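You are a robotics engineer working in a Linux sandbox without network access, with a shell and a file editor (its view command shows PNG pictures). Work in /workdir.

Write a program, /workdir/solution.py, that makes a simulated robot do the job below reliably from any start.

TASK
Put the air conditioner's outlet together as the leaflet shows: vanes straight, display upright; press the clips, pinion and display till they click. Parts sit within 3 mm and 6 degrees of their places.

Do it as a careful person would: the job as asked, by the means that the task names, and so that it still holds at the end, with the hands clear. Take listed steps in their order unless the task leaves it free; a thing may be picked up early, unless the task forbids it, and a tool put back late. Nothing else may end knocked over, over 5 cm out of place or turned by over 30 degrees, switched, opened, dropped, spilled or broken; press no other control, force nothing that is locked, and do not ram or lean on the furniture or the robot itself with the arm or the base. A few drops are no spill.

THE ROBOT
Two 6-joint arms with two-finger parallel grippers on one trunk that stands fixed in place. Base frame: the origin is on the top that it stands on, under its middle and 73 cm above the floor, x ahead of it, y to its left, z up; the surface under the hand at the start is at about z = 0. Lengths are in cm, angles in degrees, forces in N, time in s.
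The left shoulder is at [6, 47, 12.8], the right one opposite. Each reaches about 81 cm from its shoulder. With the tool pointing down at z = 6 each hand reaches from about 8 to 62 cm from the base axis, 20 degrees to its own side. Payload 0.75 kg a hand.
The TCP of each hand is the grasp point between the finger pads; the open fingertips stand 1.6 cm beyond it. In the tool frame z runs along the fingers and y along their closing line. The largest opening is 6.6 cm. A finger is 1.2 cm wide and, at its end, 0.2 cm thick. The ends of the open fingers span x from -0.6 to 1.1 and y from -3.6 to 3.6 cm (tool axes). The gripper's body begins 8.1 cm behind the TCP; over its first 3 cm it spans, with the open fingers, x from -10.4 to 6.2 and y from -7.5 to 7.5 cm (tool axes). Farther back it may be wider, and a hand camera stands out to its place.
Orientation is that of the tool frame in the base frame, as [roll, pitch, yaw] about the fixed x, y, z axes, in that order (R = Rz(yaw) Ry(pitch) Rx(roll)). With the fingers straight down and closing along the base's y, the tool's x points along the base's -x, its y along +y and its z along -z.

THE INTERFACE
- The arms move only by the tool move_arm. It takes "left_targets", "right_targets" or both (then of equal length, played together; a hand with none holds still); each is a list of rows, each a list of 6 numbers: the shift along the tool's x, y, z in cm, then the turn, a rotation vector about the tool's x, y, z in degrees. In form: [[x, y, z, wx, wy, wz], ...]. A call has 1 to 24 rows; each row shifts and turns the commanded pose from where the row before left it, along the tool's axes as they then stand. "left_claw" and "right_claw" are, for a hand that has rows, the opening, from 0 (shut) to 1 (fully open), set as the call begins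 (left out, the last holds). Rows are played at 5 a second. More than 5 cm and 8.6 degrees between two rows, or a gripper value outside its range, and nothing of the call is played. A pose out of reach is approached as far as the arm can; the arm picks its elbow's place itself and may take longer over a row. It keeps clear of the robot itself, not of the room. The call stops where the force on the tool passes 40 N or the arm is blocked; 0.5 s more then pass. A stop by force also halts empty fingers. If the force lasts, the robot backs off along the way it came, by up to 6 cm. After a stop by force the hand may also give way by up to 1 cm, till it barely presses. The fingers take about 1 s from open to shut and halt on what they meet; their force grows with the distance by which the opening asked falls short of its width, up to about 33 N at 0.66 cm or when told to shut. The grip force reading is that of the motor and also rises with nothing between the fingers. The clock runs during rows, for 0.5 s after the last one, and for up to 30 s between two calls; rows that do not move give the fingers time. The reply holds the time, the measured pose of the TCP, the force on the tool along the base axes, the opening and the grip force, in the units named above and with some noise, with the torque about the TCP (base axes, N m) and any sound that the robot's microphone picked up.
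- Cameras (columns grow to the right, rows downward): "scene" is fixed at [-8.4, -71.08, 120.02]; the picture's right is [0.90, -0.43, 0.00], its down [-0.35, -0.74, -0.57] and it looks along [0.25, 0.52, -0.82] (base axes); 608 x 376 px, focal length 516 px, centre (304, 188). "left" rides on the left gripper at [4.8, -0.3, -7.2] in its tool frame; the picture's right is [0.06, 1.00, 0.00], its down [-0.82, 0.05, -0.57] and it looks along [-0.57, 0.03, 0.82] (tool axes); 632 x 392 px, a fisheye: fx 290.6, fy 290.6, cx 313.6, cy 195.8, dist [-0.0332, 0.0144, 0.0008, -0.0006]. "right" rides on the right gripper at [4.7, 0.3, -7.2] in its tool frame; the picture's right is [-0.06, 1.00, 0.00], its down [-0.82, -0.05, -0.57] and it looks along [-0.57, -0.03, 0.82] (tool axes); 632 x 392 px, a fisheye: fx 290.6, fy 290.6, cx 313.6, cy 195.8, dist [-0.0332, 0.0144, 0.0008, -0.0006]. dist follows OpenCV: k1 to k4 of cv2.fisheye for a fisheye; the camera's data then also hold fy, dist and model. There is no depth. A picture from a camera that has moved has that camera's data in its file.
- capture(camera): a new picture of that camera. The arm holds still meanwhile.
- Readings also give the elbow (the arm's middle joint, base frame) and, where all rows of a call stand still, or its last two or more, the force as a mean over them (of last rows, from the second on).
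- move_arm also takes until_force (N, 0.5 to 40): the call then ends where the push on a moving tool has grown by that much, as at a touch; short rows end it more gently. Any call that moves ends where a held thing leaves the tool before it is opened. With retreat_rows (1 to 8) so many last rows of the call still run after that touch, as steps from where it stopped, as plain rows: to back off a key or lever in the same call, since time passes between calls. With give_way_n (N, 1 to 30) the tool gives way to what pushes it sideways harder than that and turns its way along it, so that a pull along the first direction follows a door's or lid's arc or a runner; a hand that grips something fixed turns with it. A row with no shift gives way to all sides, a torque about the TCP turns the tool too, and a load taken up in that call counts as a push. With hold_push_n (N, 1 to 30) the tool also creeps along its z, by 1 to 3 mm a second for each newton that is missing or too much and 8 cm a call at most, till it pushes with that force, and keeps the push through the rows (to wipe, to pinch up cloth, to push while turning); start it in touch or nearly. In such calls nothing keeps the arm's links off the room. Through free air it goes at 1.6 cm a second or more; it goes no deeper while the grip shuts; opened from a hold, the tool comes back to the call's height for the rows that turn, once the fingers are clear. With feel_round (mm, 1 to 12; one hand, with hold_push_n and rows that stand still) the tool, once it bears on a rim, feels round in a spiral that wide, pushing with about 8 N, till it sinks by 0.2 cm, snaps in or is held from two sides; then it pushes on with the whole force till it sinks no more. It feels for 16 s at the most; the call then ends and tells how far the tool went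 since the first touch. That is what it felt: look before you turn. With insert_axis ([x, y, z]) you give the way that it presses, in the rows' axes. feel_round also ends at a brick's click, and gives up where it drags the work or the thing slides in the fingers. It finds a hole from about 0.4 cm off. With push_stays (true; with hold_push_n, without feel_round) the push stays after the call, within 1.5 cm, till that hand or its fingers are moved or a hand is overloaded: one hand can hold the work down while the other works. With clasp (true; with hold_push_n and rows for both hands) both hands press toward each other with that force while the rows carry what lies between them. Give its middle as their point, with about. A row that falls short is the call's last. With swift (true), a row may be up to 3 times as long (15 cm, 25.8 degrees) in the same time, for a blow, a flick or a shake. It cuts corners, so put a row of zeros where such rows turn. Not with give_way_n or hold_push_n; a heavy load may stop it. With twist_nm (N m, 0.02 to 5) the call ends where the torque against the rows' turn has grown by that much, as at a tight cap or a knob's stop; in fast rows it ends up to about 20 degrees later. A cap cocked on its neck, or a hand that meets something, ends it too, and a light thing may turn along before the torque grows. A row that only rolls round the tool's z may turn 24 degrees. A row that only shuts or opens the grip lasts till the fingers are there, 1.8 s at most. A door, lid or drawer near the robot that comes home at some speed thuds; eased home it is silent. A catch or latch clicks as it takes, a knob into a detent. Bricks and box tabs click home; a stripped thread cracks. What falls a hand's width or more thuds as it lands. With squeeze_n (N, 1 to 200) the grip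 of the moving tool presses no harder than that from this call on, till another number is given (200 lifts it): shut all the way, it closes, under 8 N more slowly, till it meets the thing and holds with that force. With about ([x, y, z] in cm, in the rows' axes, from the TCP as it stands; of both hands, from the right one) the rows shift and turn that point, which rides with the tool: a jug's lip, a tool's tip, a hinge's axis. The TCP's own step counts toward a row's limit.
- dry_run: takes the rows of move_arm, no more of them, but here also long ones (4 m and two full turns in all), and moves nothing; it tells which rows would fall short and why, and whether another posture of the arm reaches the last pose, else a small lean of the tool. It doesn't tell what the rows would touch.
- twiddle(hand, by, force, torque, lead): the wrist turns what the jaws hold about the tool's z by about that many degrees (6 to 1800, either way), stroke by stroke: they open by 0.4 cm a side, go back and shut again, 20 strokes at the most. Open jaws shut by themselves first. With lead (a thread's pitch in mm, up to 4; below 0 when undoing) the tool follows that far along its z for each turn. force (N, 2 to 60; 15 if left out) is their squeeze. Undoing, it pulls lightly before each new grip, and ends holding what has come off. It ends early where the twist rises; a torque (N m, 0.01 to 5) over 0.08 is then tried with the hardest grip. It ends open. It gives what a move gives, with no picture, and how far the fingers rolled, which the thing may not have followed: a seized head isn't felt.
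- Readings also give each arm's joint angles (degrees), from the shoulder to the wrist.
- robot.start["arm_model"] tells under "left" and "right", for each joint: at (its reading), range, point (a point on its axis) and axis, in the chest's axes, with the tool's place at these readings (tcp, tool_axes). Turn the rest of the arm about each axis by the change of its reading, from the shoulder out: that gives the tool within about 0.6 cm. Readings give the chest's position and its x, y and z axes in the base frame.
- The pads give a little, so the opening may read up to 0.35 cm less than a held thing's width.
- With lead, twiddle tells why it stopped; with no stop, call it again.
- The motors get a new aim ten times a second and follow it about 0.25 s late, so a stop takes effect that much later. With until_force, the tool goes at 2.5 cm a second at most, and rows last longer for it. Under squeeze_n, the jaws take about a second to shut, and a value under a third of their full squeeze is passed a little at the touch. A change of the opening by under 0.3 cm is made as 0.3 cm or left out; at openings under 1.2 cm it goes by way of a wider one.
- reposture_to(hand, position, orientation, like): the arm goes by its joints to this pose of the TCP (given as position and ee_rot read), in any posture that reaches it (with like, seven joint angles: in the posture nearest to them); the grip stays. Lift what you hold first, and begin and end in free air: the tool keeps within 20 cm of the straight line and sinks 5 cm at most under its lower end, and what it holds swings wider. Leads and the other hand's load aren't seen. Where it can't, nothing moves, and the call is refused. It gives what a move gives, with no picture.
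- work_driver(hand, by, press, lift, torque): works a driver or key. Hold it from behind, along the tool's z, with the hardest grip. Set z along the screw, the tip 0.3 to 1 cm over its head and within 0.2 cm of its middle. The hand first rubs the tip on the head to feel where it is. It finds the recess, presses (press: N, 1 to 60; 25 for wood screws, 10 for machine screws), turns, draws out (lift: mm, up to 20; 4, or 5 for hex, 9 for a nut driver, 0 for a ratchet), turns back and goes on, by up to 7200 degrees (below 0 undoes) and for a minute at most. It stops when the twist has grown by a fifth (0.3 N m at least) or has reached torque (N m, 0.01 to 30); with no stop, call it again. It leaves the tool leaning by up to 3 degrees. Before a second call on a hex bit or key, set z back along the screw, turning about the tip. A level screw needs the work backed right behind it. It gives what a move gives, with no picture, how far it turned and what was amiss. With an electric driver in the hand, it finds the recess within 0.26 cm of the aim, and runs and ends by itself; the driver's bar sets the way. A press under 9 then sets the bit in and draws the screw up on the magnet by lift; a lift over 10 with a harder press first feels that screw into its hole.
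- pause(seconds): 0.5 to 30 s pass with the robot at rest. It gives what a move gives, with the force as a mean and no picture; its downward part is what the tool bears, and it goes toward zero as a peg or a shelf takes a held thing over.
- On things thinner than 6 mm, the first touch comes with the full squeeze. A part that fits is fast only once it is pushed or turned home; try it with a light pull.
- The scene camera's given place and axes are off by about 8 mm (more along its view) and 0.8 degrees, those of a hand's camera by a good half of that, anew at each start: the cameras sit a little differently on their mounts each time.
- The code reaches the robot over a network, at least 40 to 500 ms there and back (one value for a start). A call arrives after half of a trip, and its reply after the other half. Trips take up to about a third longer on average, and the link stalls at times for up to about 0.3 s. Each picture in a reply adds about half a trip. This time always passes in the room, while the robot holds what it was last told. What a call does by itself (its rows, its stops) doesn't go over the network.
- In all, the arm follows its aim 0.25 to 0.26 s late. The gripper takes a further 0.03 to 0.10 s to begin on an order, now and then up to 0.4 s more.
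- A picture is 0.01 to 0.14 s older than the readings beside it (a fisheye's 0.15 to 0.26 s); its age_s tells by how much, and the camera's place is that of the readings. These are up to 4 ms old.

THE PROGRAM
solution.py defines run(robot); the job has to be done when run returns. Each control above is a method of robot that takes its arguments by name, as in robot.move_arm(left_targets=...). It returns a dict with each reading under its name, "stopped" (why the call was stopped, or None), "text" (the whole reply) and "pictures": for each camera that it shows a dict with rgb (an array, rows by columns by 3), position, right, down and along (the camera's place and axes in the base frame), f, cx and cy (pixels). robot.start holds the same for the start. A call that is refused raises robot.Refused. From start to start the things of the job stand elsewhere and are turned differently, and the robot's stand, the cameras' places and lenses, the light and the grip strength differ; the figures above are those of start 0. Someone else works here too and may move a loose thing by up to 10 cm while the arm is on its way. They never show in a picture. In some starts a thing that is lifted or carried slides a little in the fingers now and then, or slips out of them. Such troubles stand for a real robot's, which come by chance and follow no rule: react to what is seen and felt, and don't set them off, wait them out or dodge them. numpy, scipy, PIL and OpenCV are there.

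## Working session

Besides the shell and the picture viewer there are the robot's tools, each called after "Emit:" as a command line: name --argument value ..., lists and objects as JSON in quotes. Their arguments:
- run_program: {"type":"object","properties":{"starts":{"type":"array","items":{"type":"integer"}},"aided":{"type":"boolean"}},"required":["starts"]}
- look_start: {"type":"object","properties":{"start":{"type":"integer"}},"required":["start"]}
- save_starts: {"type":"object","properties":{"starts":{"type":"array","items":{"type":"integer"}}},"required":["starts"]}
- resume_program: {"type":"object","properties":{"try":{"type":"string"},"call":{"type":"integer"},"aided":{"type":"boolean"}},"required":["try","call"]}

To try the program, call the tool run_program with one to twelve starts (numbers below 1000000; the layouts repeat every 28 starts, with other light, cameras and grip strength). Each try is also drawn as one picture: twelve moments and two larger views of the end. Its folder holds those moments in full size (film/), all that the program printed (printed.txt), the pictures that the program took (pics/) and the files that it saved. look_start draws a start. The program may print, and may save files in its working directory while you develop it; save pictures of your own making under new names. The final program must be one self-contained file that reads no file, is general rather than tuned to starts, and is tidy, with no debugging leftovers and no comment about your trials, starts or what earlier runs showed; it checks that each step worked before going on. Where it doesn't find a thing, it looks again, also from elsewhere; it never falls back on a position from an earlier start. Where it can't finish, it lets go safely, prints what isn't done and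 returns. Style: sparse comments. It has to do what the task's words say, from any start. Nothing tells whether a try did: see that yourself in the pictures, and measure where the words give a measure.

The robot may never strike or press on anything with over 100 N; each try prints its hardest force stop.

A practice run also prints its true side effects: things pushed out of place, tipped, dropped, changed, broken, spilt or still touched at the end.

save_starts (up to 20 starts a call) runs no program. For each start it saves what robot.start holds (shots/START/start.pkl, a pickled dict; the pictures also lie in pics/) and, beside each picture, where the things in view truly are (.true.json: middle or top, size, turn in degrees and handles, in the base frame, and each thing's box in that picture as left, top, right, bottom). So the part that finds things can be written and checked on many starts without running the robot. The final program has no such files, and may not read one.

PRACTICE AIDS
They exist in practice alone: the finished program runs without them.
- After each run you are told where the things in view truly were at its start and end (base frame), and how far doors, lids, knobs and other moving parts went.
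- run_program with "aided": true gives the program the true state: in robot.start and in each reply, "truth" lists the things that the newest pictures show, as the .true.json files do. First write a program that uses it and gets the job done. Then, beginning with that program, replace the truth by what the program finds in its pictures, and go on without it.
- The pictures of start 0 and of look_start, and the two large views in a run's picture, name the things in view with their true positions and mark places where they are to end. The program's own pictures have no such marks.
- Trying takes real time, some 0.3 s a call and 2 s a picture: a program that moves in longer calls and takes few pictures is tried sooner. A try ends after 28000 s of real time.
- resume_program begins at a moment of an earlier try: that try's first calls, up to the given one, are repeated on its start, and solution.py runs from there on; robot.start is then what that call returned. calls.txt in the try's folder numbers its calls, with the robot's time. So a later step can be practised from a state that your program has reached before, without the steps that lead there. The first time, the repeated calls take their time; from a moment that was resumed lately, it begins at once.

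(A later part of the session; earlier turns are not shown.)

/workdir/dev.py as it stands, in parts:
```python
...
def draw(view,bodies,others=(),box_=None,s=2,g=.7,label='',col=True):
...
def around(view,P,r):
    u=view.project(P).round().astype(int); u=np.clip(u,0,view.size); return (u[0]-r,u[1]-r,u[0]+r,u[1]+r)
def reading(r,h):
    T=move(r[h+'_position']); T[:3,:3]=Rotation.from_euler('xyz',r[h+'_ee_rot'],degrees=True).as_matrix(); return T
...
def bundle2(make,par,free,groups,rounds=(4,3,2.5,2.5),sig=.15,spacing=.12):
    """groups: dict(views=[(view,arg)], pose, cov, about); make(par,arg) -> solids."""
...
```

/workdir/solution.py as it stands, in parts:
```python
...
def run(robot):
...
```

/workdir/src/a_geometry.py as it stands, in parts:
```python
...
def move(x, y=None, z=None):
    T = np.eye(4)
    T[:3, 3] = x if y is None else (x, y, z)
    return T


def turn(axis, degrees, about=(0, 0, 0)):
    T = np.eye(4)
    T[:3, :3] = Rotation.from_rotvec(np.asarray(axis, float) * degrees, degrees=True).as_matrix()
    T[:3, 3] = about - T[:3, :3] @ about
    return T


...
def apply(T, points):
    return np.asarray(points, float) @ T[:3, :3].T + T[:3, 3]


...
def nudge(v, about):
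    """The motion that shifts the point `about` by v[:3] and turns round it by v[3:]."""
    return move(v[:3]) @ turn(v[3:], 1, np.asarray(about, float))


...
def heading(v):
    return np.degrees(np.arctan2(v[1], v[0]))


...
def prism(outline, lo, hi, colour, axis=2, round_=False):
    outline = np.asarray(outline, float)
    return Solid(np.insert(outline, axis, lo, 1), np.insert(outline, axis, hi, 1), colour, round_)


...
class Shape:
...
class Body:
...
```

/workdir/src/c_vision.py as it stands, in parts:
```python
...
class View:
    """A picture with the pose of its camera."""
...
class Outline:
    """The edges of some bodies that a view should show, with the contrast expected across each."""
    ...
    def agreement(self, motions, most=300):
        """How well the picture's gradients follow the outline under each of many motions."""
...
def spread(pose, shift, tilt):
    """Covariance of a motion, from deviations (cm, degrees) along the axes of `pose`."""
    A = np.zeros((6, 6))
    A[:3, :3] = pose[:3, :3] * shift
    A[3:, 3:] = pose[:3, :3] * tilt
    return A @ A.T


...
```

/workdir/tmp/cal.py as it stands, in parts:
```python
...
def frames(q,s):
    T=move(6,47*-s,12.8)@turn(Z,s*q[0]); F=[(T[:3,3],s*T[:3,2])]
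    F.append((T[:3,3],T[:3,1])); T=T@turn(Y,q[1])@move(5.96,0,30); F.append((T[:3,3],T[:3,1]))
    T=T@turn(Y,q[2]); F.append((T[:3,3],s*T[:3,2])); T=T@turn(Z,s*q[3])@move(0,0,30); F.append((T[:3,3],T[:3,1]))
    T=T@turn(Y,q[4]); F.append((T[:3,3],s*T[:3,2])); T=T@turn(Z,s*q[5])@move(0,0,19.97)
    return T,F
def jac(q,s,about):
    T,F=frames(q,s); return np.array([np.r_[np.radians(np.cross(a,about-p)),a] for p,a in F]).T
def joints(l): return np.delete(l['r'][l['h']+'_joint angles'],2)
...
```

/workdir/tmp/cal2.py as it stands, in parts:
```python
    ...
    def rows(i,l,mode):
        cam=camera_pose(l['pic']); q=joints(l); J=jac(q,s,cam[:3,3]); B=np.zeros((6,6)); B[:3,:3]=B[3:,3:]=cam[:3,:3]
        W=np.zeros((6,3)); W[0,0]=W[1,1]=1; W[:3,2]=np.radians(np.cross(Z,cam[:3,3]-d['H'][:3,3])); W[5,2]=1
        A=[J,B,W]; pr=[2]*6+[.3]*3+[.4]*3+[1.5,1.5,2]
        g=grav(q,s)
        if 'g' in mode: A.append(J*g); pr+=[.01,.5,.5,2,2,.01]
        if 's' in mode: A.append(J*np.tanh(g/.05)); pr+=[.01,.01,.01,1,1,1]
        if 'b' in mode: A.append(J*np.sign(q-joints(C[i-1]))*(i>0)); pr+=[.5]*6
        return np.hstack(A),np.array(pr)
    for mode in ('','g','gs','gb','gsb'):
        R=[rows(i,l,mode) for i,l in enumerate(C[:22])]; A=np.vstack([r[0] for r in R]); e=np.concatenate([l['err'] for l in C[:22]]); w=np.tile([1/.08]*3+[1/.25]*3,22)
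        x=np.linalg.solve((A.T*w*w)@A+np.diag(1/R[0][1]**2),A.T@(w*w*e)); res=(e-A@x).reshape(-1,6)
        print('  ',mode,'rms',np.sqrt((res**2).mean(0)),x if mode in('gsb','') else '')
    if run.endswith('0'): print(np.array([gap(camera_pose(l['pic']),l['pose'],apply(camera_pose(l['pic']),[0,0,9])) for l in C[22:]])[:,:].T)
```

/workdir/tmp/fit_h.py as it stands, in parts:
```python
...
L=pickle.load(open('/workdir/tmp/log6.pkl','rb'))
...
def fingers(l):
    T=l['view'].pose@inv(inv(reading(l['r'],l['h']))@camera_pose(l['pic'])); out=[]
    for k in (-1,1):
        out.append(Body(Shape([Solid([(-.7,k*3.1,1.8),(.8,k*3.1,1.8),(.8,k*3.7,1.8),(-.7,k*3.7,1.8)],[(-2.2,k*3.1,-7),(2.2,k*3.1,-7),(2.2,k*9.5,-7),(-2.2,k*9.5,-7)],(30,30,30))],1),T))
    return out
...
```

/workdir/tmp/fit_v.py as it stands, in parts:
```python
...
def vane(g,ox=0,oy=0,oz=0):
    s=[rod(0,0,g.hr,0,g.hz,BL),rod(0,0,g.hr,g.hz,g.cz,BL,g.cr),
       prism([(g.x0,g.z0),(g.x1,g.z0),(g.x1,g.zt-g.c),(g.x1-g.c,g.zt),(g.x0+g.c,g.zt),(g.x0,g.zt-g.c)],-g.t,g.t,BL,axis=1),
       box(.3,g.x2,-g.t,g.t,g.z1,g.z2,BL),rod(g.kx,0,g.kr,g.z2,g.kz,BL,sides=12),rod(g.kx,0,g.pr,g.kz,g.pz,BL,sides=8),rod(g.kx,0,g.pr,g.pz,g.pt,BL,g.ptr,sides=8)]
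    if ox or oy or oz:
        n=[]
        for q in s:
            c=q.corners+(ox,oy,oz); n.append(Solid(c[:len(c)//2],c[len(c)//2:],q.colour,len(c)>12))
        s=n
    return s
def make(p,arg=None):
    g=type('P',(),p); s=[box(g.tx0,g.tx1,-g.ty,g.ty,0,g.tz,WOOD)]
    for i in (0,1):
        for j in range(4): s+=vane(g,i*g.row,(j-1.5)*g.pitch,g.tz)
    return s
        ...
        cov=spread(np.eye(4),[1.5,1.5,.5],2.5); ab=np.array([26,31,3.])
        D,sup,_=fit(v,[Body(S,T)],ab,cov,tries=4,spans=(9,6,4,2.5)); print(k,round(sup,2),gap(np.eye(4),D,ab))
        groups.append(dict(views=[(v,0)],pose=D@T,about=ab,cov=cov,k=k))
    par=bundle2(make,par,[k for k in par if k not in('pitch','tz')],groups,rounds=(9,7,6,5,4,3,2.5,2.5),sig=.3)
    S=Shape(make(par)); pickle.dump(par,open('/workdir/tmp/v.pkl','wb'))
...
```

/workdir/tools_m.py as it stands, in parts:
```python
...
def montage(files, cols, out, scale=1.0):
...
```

View /workdir/tmp/m.png

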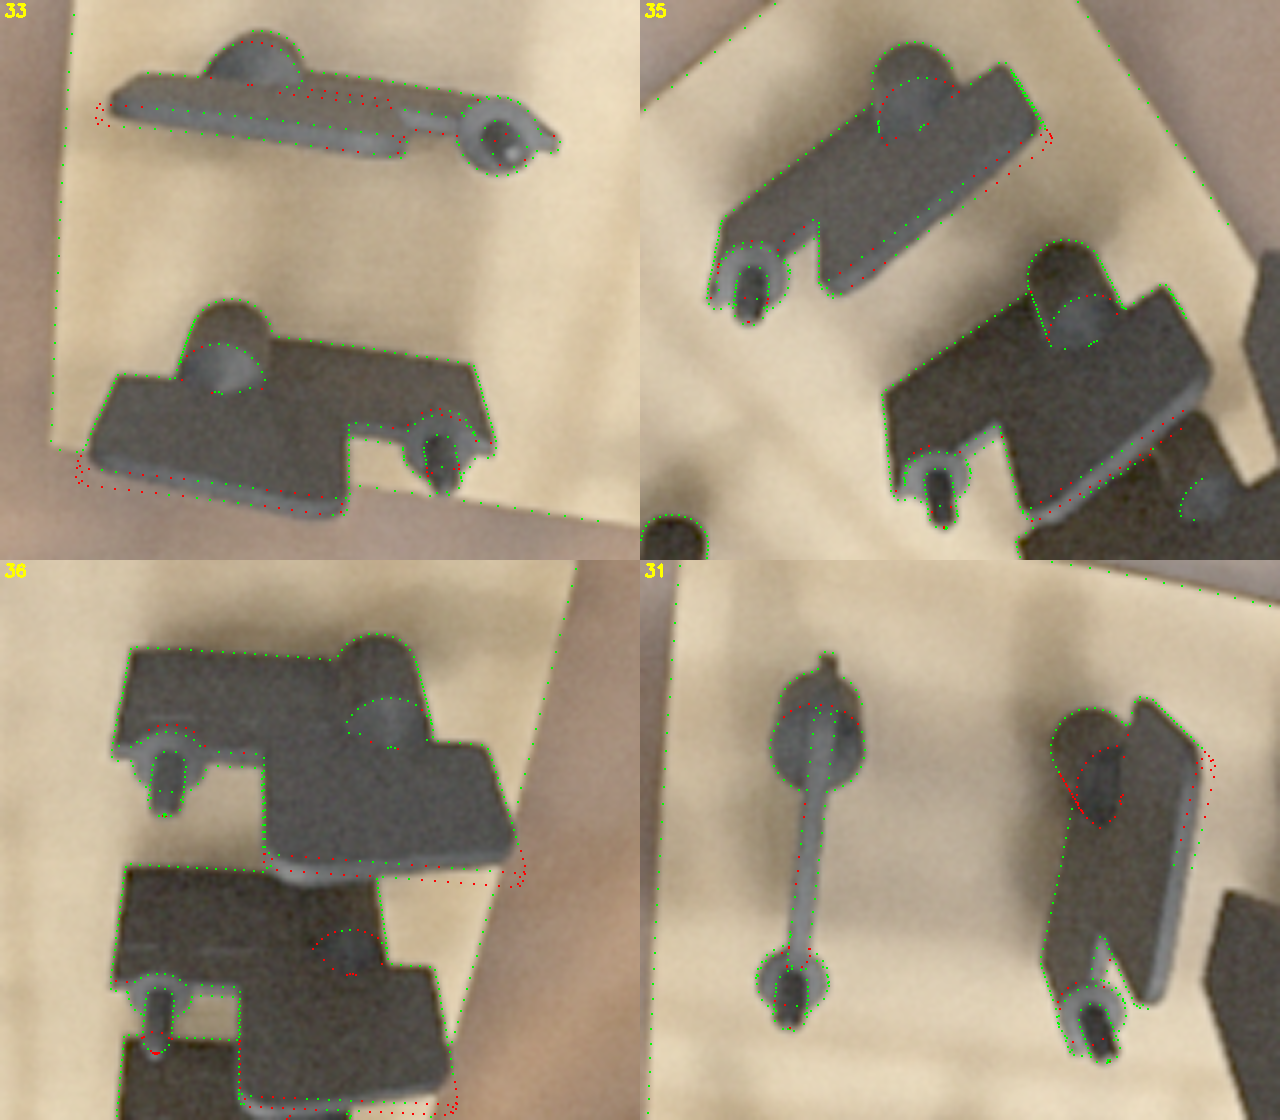

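```bash
cd /workdir; export OMP_NUM_THREADS=1 OPENBLAS_NUM_THREADS=1; python3 - <<'E'
s=open('tmp/fit_v.py').read()
s=s.replace("(g.x0+g.c,g.zt),(g.x0,g.zt-g.c)]","(g.x0+g.c,g.zn),(g.x0,g.zn-g.c)]")
import re
s=re.sub(r"par=dict\(hr.*\n","par=dict(hr=.64,hz=2.08,cz=2.6,cr=.12,x0=-1.39,x1=1.78,z0=2.25,zt=5.5,zn=4.9,c=.25,t=.12,x2=3.78,z1=.05,z2=3.0,kx=3.0,kr=.5,kz=3.2,pr=.21,pz=4.15,pt=4.35,ptr=.09,row=8.8,pitch=4.2,tx0=-2.8,tx1=13.55,ty=8.6,tz=.8)\n",s)
s=s.replace("rounds=(9,7,6,5,4,3,2.5,2.5)","rounds=(6,5,4,3,2.5,2.5)").replace("print(k,round(sup,2),gap(np.eye(4),D,ab))","pass")
open('tmp/fit_v.py','w').write(s)
E
python3 tmp/fit_v.py &
cat > tmp/fit_p.py <<'E'
exec(open('/workdir/tmp/fit_h.py').read().split("if __name__")[0])
BLUE=(60,105,175); GREY=(140,143,152); WOOD=(205,165,105)
def bar(p,a=0):
    g=type('P',(),p); s=[box(-g.L,g.L,-g.w,-g.h,0,g.t,GREY),box(-g.L,g.L,g.h,g.w,0,g.t,GREY)]
    xs=[-g.L]+[(i-1.5)*g.pitch+k*g.h for i in range(4) for k in(-1,1)]+[g.L]
    s+=[box(xs[2*i],xs[2*i+1],-g.h,g.h,0,g.t,GREY) for i in range(5)]
    return s+[box(-g.bl,g.bl,-g.bw,g.bw,g.t,g.H,GREY)]
def clip(p,a=0):
    g=type('P',(),p); return [box(-g.L,g.L,-g.w,g.w,g.z,g.H,BLUE),box(-g.L,-g.l,-g.lw,g.lw,0,g.z,BLUE),box(g.l,g.L,-g.lw,g.lw,0,g.z,BLUE)]
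def motor(p,a=0):
    g=type('P',(),p); return [rod(0,0,g.r,0,g.h-.01,(90,70,50),sides=24),rod(0,0,g.r,g.h-.01,g.h,(175,175,168),sides=24),box(-g.cx,-1.1,-g.cw,g.cw,0,g.ch,(45,75,180)),rod(0,0,g.br,g.h,g.bh,(165,125,45)),rod(0,0,g.sr,g.bh,g.H,(165,125,45),sides=12)]
def pinion(p,a=0):
    g=type('P',(),p); c=(215,210,175); return [rod(0,0,g.r0,0,g.z,c),rod(0,0,g.r,g.z,g.H,c,sides=24)]
def display(p,a=0):
    g=type('P',(),p); return [box(-g.L,g.L,-g.w,g.w,0,g.H,(52,52,56)),box(-g.sl,g.sl,-g.sw,g.sw,g.H,g.H+.01,(34,34,36)),box(g.b0,g.b1,-g.bw,g.bw,g.H+.01,g.H+.02,(75,165,215))]
def rest(p,a=0):
    g=type('P',(),p); return [box(-g.L,g.L,-g.y1,-g.y0,0,g.H,WOOD),box(-g.L,g.L,g.y0,g.y1,0,g.H,WOOD),box(-g.c,g.c,-g.y0,g.y0,0,g.h,WOOD)]
def flap(p,a=0):
    g=type('P',(),p); c=(215,215,222)
    return [prism([(g.x0,g.z0),(g.x0,g.z0+g.e),(g.xm,g.zm),(g.x1,g.z1+g.e1),(g.x1,g.z1)],-g.L,g.L,c,axis=1,round_=True),rod(0,0,g.r,-g.P,-g.L,c,axis=1,sides=12),rod(0,0,g.r,g.L,g.P,c,axis=1,sides=12)]
jobs=dict(
 bar=(bar,dict(L=6.2,w=.65,h=.31,t=.3,pitch=3.6,bl=.65,bw=.5,H=2.4),('L',),move(38.8,-30.8,0)@turn(Z,-8),(7,8,9,10,11,12,1,21)),
 clip=(clip,dict(L=1.35,w=.6,z=1.1,H=1.5,l=1.08,lw=.6),('L',),move(38.3,-26.1,.6)@turn(Z,32)@turn(X,-90)@move(0,0,-.75),(7,8,9,10,11,12)),
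 motor=(motor,dict(r=1.4,h=1.9,cx=2.2,cw=.73,ch=1.6,br=.45,bh=2.05,sr=.22,H=2.9),('r',),move(8.5,-12.9,0)@turn(Z,98)@move(.4,0,0),(18,19,20)),
 pinion=(pinion,dict(r0=.7,z=.8,r=1.06,H=1.7),('H',),move(55,-31.3,0),(13,14)),
 display=(display,dict(L=2.8,w=1.6,H=2.2,sl=2.45,sw=1.3,b0=-1.75,b1=-1.3,bw=.55),('L',),move(32.3,-41,0)@turn(Z,188),(15,16,17)),
 rest=(rest,dict(L=5,y0=3.0,y1=4.0,H=1.2,c=.6,h=.6),(),move(23.5,-31.5,0)@turn(Z,0),(0,3,5,6,21)),
 flap=(flap,dict(x0=-3.7,z0=-.3,e=.2,xm=-1.2,zm=.55,x1=.8,z1=-.2,e1=.3,L=14.3,P=16,r=.33),('P',),move(41.8,5.3,1.55)@turn(Z,-8)@move(1.45,0,0),(0,1,3,5,6,22,23,24,25,27,30)))
ims=[]
for name in sys.argv[1:]:
    mk,par,fixed,T,ks=jobs[name]; S=Shape(mk(par)); groups=[]; print(name)
    for k in ks:
        l=L[k]; v=l['view']=View(l['pic']); v.covers=fingers(l)
        ab=apply(T,S.centre); cov=spread(np.eye(4),[1.,1.,.4],[1.5,1.5,3 if name!='rest' else 8])
        D,sup,_=fit(v,[Body(S,T)],ab,cov,tries=4,spans=(9,6,4,2.5))
        groups.append(dict(views=[(v,0)],pose=D@T,about=ab,cov=cov,k=k))
    par=bundle2(mk,par,[k for k in par if k not in fixed],groups,rounds=(9,7,6,5,4,3,2.5,2.5),sig=.3)
    S=Shape(mk(par)); 
    for g in {'flap':groups[5:7],'bar':groups[4:6],'rest':groups[-1:]}.get(name,groups[:1]):
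        v=g['views'][0][0]; c=apply(g['pose'],S.centre if name!='flap' else [-1,-14.5,0]); r=45 if name in('clip','pinion','motor') else 90
        ims.append(draw(v,[Body(S,g['pose'])],box_=around(v,c,r),s=4*45/r+.0,label=name))
montage(ims,5,'/workdir/tmp/m2.png')
E
python3 tmp/fit_p.py bar clip motor pinion display rest flap; wait
```

```text
bar
w=0.651(4) h=0.372(6) t=0.473(33) pitch=3.505(9) bl=0.641(9) bw=0.445(8) H=2.350(47)
support [0.88 0.83 0.85 0.86 0.89 0.91 0.85 0.94]
clip
w=0.589(42) z=1.045(35) H=1.477(25) l=1.076(14) lw=0.575(33)
support [0.41 0.56 0.61 0.56 0.65 0.57]
motor
h=1.876(71) cx=2.214(16) cw=0.749(11) ch=1.658(77) br=0.449(11) bh=2.085(87) sr=0.252(16) H=2.782(96)
support [0.91 0.9  0.83]
pinion
r0=0.602(76) z=0.859(61) r=1.081(33)
support [0.82 0.84]
display
w=1.592(10) H=2.219(71) sl=2.320(11) sw=1.297(9) b0=-1.389(17) b1=-1.000(14) bw=0.537(16)
support [0.94 0.93 0.99]
rest
L=4.639(62) y0=3.092(44) y1=4.097(58) H=0.779(71) c=0.712(20) h=0.052(66)
support [0.97 0.95 0.91 0.98 0.94]
flap
x0=-3.735(49) z0=-0.231(58) e=0.004(17) xm=-1.186(113) zm=0.611(55) x1=0.762(30) z1=-0.383(75) e1=0.508(75) L=14.104(32) r=0.234(10)
support [0.93 0.99 0.99 0.92 0.85 0.83 0.88 1.   1.   0.99 0.91]
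hr=0.640(4) hz=2.067(22) cz=2.562(109) cr=0.131(79) x0=-1.378(9) x1=1.772(11) z0=2.248(29) zt=5.471(25) zn=4.869(25) c=0.340(17) t=0.118(3) x2=3.761(10) z1=0.009(25) z2=2.981(23) kx=2.995(9) kr=0.492(5) kz=3.177(22) pr=0.210(4) pz=4.114(30) pt=4.373(27) ptr=0.027(15) row=8.802(11) tx0=-2.776(13) tx1=13.525(30) ty=8.577(11)
support [0.9  0.92 0.84 0.85 0.87 0.87 0.87 0.89 0.89]
```

View /workdir/tmp/m2.png

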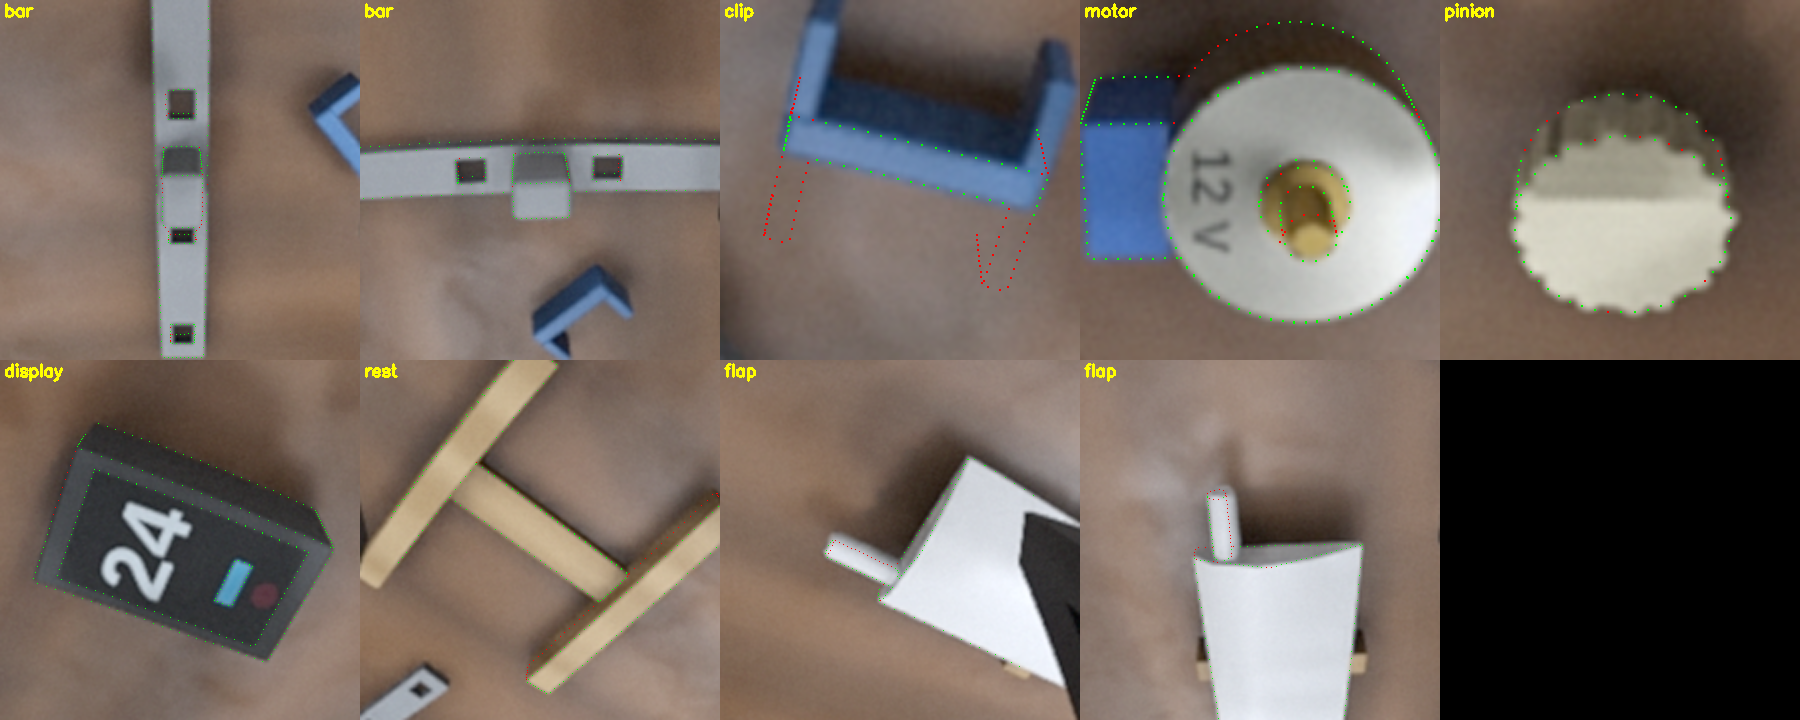

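```bash
cd /workdir; export OMP_NUM_THREADS=1 OPENBLAS_NUM_THREADS=1; cat > tmp/stats.py <<'E'
exec(open('/workdir/tmp/cal.py').read().split("if __name__=='__main__':\n  out")[0])
par,_=pickle.load(open('/workdir/tmp/h2.pkl','rb')); S=Shape(make(par),.3)
ims=[]
for s in range(int(sys.argv[1]),28,2):
    d=pickle.load(open(f'/workdir/shots/{s}/start.pkl','rb')); best=(0,None)
    for h in ('right','left'):
        l=dict(pic=d['pictures'][h],r=d,h=h); v=l['view']=View(l['pic']); v.covers=fingers(l)
        cands=[]
        for x in (22,25,28,31):
            for y in (-9,-6,-3,0,3,6,9):
                T=move(x,y,0); o=Outline(v,[Body(S,T)])
                if len(o)<50: continue
                ms=[move(dx,dy,0)@turn(Z,a,T[:3,3]) for dx in np.arange(-1.5,1.5,.4) for dy in np.arange(-1.5,1.5,.6) for a in np.arange(-18,18.1,2)]
                sc=o.agreement(ms,120); cands.append((sc.max(),ms[sc.argmax()]@T))
        for sc,T in sorted(cands,key=lambda c:-c[0])[:3]:
            D,sup,_=fit(v,[Body(S,T)],T[:3,3],spread(np.eye(4),[1,1,1],[2.5,2.5,2]),tries=2)
            if sup>best[0]: best=(sup,D@T,h)
    T=best[1]; p=apply(T,[[1.42,y,0] for y in (13.1,2.3,-2.3,-13.1)])
    print(s,best[2],round(best[0],2),T[:2,3].round(1),round(heading(T[:3,0])),'L->1,4,5,8',norm(p[:,:2]-[6,47],axis=1).round(0),'R',norm(p[:,:2]-[6,-47],axis=1).round(0),flush=True)
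E
python3 tmp/stats.py 0 > tmp/s0.txt & python3 tmp/stats.py 1 > tmp/s1.txt; wait; sort -n tmp/s0.txt tmp/s1.txt
cat > tmp/cal3.py <<'E'
s=open('/workdir/tmp/cal2.py').read()
s=s.replace("A=[J,B,W]; pr=","A=[np.r_[(cam[:3,3]-d['H'][:3,3])/100,0,0,0][:,None],J,B,W]; pr=[3]+").replace("for mode in ('','g','gs','gb','gsb')","for mode in ('','gb')").replace("x if mode in('gsb','') else ''","x[0]").replace("if run.endswith('0')","if 0")
exec(s)
E
python3 tmp/cal3.py
```

```text
0 right 0.89 [27.1  4.7] -1 L->1,4,5,8 [37. 46. 50. 60.] R [69. 58. 54. 44.]
1 left 1.0 [22.1  3.1] 0 L->1,4,5,8 [35. 45. 49. 60.] R [66. 55. 51. 41.]
2 right 0.93 [27.8 -1. ] -1 L->1,4,5,8 [42. 51. 55. 65.] R [64. 54. 49. 40.]
3 left 0.99 [24.7 -3.4] -1 L->1,4,5,8 [43. 52. 56. 67.] R [60. 50. 46. 36.]
4 right 1.0 [20.9  3.7] -2 L->1,4,5,8 [35. 44. 48. 59.] R [66. 55. 51. 41.]
5 right 0.88 [26.8 -3.1] 0 L->1,4,5,8 [43. 53. 57. 67.] R [61. 51. 47. 38.]
6 left 0.95 [20.2  1.7] 1 L->1,4,5,8 [36. 46. 50. 60.] R [64. 53. 49. 39.]
7 right 0.89 [27.7 -2.1] 3 L->1,4,5,8 [42. 52. 56. 66.] R [62. 53. 49. 40.]
8 left 0.88 [26.2 -3.1] 0 L->1,4,5,8 [43. 52. 57. 67.] R [61. 51. 47. 38.]
9 left 0.96 [26.9 -3.5] -1 L->1,4,5,8 [44. 53. 57. 67.] R [61. 51. 47. 38.]
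10 left 0.98 [27.6 -2.1] 0 L->1,4,5,8 [43. 52. 56. 66.] R [62. 52. 48. 39.]
11 right 0.98 [26.6 -0.6] 0 L->1,4,5,8 [41. 50. 54. 65.] R [63. 53. 49. 40.]
12 right 0.91 [26.8 -2.8] 0 L->1,4,5,8 [43. 52. 57. 67.] R [61. 52. 47. 38.]
13 right 0.88 [22.6  3. ] 1 L->1,4,5,8 [36. 45. 50. 60.] R [66. 55. 51. 41.]
14 right 0.95 [28.2 -2.3] -1 L->1,4,5,8 [43. 53. 57. 67.] R [62. 53. 49. 39.]
15 right 0.92 [26.8 -1.8] 2 L->1,4,5,8 [42. 51. 56. 66.] R [62. 52. 48. 39.]
16 left 0.92 [26.4 -2.3] 1 L->1,4,5,8 [42. 52. 56. 66.] R [62. 52. 48. 39.]
17 left 0.97 [26.8 -3.8] -1 L->1,4,5,8 [44. 53. 58. 68.] R [61. 51. 47. 37.]
18 right 0.91 [26.8 -1.1] 1 L->1,4,5,8 [41. 51. 55. 65.] R [63. 53. 49. 40.]
19 right 0.87 [27.8 -2.7] 2 L->1,4,5,8 [43. 53. 57. 67.] R [62. 52. 48. 39.]
20 left 0.88 [27.4  3.3] 2 L->1,4,5,8 [38. 47. 51. 61.] R [67. 57. 53. 44.]
21 right 0.9 [27.9 -3. ] 3 L->1,4,5,8 [43. 53. 57. 67.] R [61. 52. 48. 39.]
22 right 0.94 [25.5 -1.9] -4 L->1,4,5,8 [42. 51. 55. 65.] R [62. 52. 47. 38.]
23 left 0.96 [26.1  4.2] -2 L->1,4,5,8 [37. 46. 50. 60.] R [68. 58. 53. 43.]
24 left 0.91 [28.2 -0.8] 1 L->1,4,5,8 [42. 51. 55. 65.] R [64. 54. 50. 41.]
25 right 0.9 [25.1 -2.7] 1 L->1,4,5,8 [42. 52. 56. 66.] R [61. 51. 47. 37.]
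26 left 0.86 [27.3 -4. ] 6 L->1,4,5,8 [43. 53. 58. 68.] R [60. 51. 47. 39.]
27 left 0.98 [27.4 -1.2] 2 L->1,4,5,8 [42. 51. 55. 66.] R [63. 53. 49. 40.]
007_start0 right
    rms [0.06 0.03 0.05 0.08 0.18 0.1 ] 2.438568732541267
   gb rms [0.05 0.02 0.04 0.08 0.17 0.1 ] 2.328794445292457
007_start0 left
    rms [0.09 0.05 0.05 0.12 0.24 0.05] 2.854467031210826
   gb rms [0.08 0.04 0.04 0.14 0.24 0.05] 3.0138919718720962
007_start3 right
    rms [0.05 0.03 0.04 0.09 0.17 0.1 ] 2.055558681705572
   gb rms [0.05 0.03 0.04 0.1  0.16 0.08] 1.9926374027100155
007_start3 left
    rms [0.07 0.06 0.07 0.14 0.21 0.12] 3.082754658655025
   gb rms [0.07 0.06 0.06 0.14 0.21 0.12] 2.964436556043167
```

```bash
cd /workdir; export OMP_NUM_THREADS=1 OPENBLAS_NUM_THREADS=1; cat > tmp/fric.py <<'E'
exec(open('/workdir/tmp/cal.py').read().split("if __name__=='__main__':\n  out")[0])
def ik(T,q,s):
    q=np.array(q,float)
    for _ in range(6):
        F,_f=frames(q,s); q+=np.linalg.solve(jac(q,s,F[:3,3]),gap(F,T))
    return q
for run,st in (('007_start0',0),('007_start3',3)):
  L=pickle.load(open(f'/workdir/runs/{run}/log.pkl','rb')); d=pickle.load(open(f'/workdir/shots/{st}/start.pkl','rb'))
  for h,s in (('right',1),('left',-1)):
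    C=[l for l in L if l['h']==h]; T0=reading(d,h)
    Q=np.array([ik(reading(l['r'],h),joints(l),s) for l in C]); print(run,h,'q-read',(Q-np.array([joints(l) for l in C])).mean(0), 'start F',d[h+'_ft_force'])
    tau=np.array([jac(q,s,frames(q,s)[0][:3,3]).T@np.r_[np.array(l['r'][h+'_ft_force'])/100*57.3,l['r'][h+'_moment']] for q,l in zip(Q,C)])
    def E(v):
        D=nudge(v,T0[:3,3]); out=[]
        for q,l in zip(Q,C):
            Tc=move(l['cmd'][0]); Tc[:3,:3]=l['cmd'][1]; out.append(np.linalg.solve(jac(q,s,frames(q,s)[0][:3,3]),gap(frames(q,s)[0],D@Tc)))
        return np.array(out)
    E0=E(np.zeros(6)); dE=[(E(np.eye(6)[i]*.1)-E0)/.1 for i in range(6)]
    def res(x): return ((E0+np.tensordot(x[:6],dE,1))+tau*x[6:12]-x[12:18]*[0,1,1,0,1,0]).ravel()
    r=least_squares(res,np.zeros(18)); e=E0+np.tensordot(r.x[:6],dE,1)
    print(' offset',r.x[:6],'start rot',d[h+'_ee_rot'],'\n compliance deg/Nm',r.x[6:12].round(3).tolist(),'sag',r.x[12:],'rms',r.fun.reshape(-1,6).std(0))
    dq=np.sign(np.diff(Q[:22],axis=0)); print(' lag after big moves',(e[1:22]*dq).mean(0),'sd',(e[1:22]*dq).std(0),'tau',(tau[1:22]*dq).mean(0))
    if run.endswith('0') and h=='right':
        for j in (0,1,2): print(j,'e',e[22:50,j]); print('  q',Q[22:50,j]-Q[22,j])
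E
python3 tmp/fric.py
```

```text
007_start0 right q-read [ 0.   -0.02  0.03 -0.02 -0.02  0.04] start F [0.7, -0.3, 0.7]
 offset [ 0.09  0.21 -0.14 -0.21 -0.33  0.07] start rot [-179.3, -0.5, -179.8] 
 compliance deg/Nm [0.214, -0.151, 0.11, 0.357, -0.075, -0.597] sag [-0.99  0.47 -0.5   0.    0.04  0.  ] rms [0.16 0.45 0.29 0.19 0.2  0.24]
 lag after big moves [0.04 0.37 0.25 0.14 0.14 0.1 ] sd [0.25 0.63 0.65 0.22 0.28 0.32] tau [ 0.06  0.28 -3.23 -0.05  1.46  0.  ]
0 e [-0.04 -0.12 -0.16 -0.21 -0.13 -0.21 -0.13 -0.06  0.03  0.04  0.15  0.12  0.13  0.12  0.08  0.07  0.01  0.05 -0.08 -0.01 -0.06 -0.09 -0.17 -0.17 -0.17 -0.28 -0.32 -0.29]
  q [ 0.   -0.01 -0.04 -0.08 -0.24 -0.24 -0.24 -0.23 -0.24 -0.16 -0.19 -0.08 -0.01  0.08  0.16  0.21  0.31  0.32  0.48  0.46  0.47  0.46  0.49  0.46  0.41  0.49  0.48  0.41]
1 e [0.94 0.98 1.   1.08 1.04 1.08 1.   0.92 0.88 0.81 0.72 0.67 0.61 0.55 0.64 0.78 0.87 0.97 1.08 1.07 0.92 0.85 0.73 0.58 0.43 0.29 0.18 0.12]
  q [0.   0.02 0.06 0.04 0.15 0.18 0.19 0.21 0.19 0.2  0.22 0.21 0.21 0.21 0.24 0.22 0.25 0.27 0.28 0.41 0.44 0.39 0.39 0.42 0.45 0.47 0.46 0.4 ]
2 e [-1.11 -1.15 -1.08 -1.19 -0.96 -1.   -0.88 -0.75 -0.69 -0.58 -0.45 -0.4  -0.3  -0.35 -0.51 -0.72 -0.83 -0.98 -1.   -1.07 -0.83 -0.69 -0.52 -0.32 -0.1  -0.04  0.1   0.03]
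  q [ 0.   -0.05 -0.21 -0.2  -0.52 -0.57 -0.6  -0.64 -0.61 -0.62 -0.66 -0.62 -0.63 -0.49 -0.51 -0.47 -0.55 -0.57 -0.73 -0.84 -0.91 -0.86 -0.85 -0.88 -0.92 -0.8  -0.76 -0.51]
007_start0 left q-read [ 0.01 -0.02  0.04 -0.02 -0.05  0.05] start F [-0.8, 0.4, -1.0]
 offset [ 0.17 -0.24  0.74 -0.81 -0.5   0.12] start rot [179.4, -0.6, 179.7] 
 compliance deg/Nm [0.115, -0.143, 0.151, 0.13, -0.086, 2.303] sag [ 3.97  0.05 -1.35  0.    0.51  0.  ] rms [0.2  0.42 0.34 0.13 0.3  0.19]
 lag after big moves [0.08 0.44 0.53 0.11 0.31 0.06] sd [0.24 0.41 1.51 0.19 0.51 0.25] tau [ 0.12  0.35 -3.35  0.01  0.97  0.01]
007_start3 right q-read [ 0.   -0.01  0.01 -0.04 -0.02  0.06] start F [-0.2, -1.1, -0.3]
 offset [ 0.05  0.14 -0.3  -0.4  -0.28  0.13] start rot [-179.2, -0.6, -179.9] 
 compliance deg/Nm [0.12, -0.152, 0.094, 0.37, -0.058, -1.668] sag [-5.71  0.48 -0.16  0.   -0.12  0.  ] rms [0.15 0.4  0.18 0.22 0.17 0.2 ]
 lag after big moves [-0.01  0.31  0.28  0.11  0.14  0.05] sd [0.19 0.56 0.26 0.27 0.25 0.24] tau [ 0.05  0.6  -3.8  -0.03  1.63  0.01]
007_start3 left q-read [ 0.01 -0.01  0.02 -0.03 -0.03  0.07] start F [0.5, -0.2, 0.6]
 offset [ 0.13 -0.13  0.21 -0.19 -0.39  0.15] start rot [179.4, -0.7, 179.7] 
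 compliance deg/Nm [-0.016, -0.127, 0.127, 0.235, -0.08, 0.592] sag [-6.    0.06 -0.52  0.    0.    0.  ] rms [0.13 0.41 0.2  0.12 0.23 0.17]
 lag after big moves [0.06 0.43 0.52 0.07 0.29 0.04] sd [0.14 0.32 0.66 0.18 0.24 0.23] tau [ 0.08  0.31 -3.17  0.02  0.91  0.01]
```

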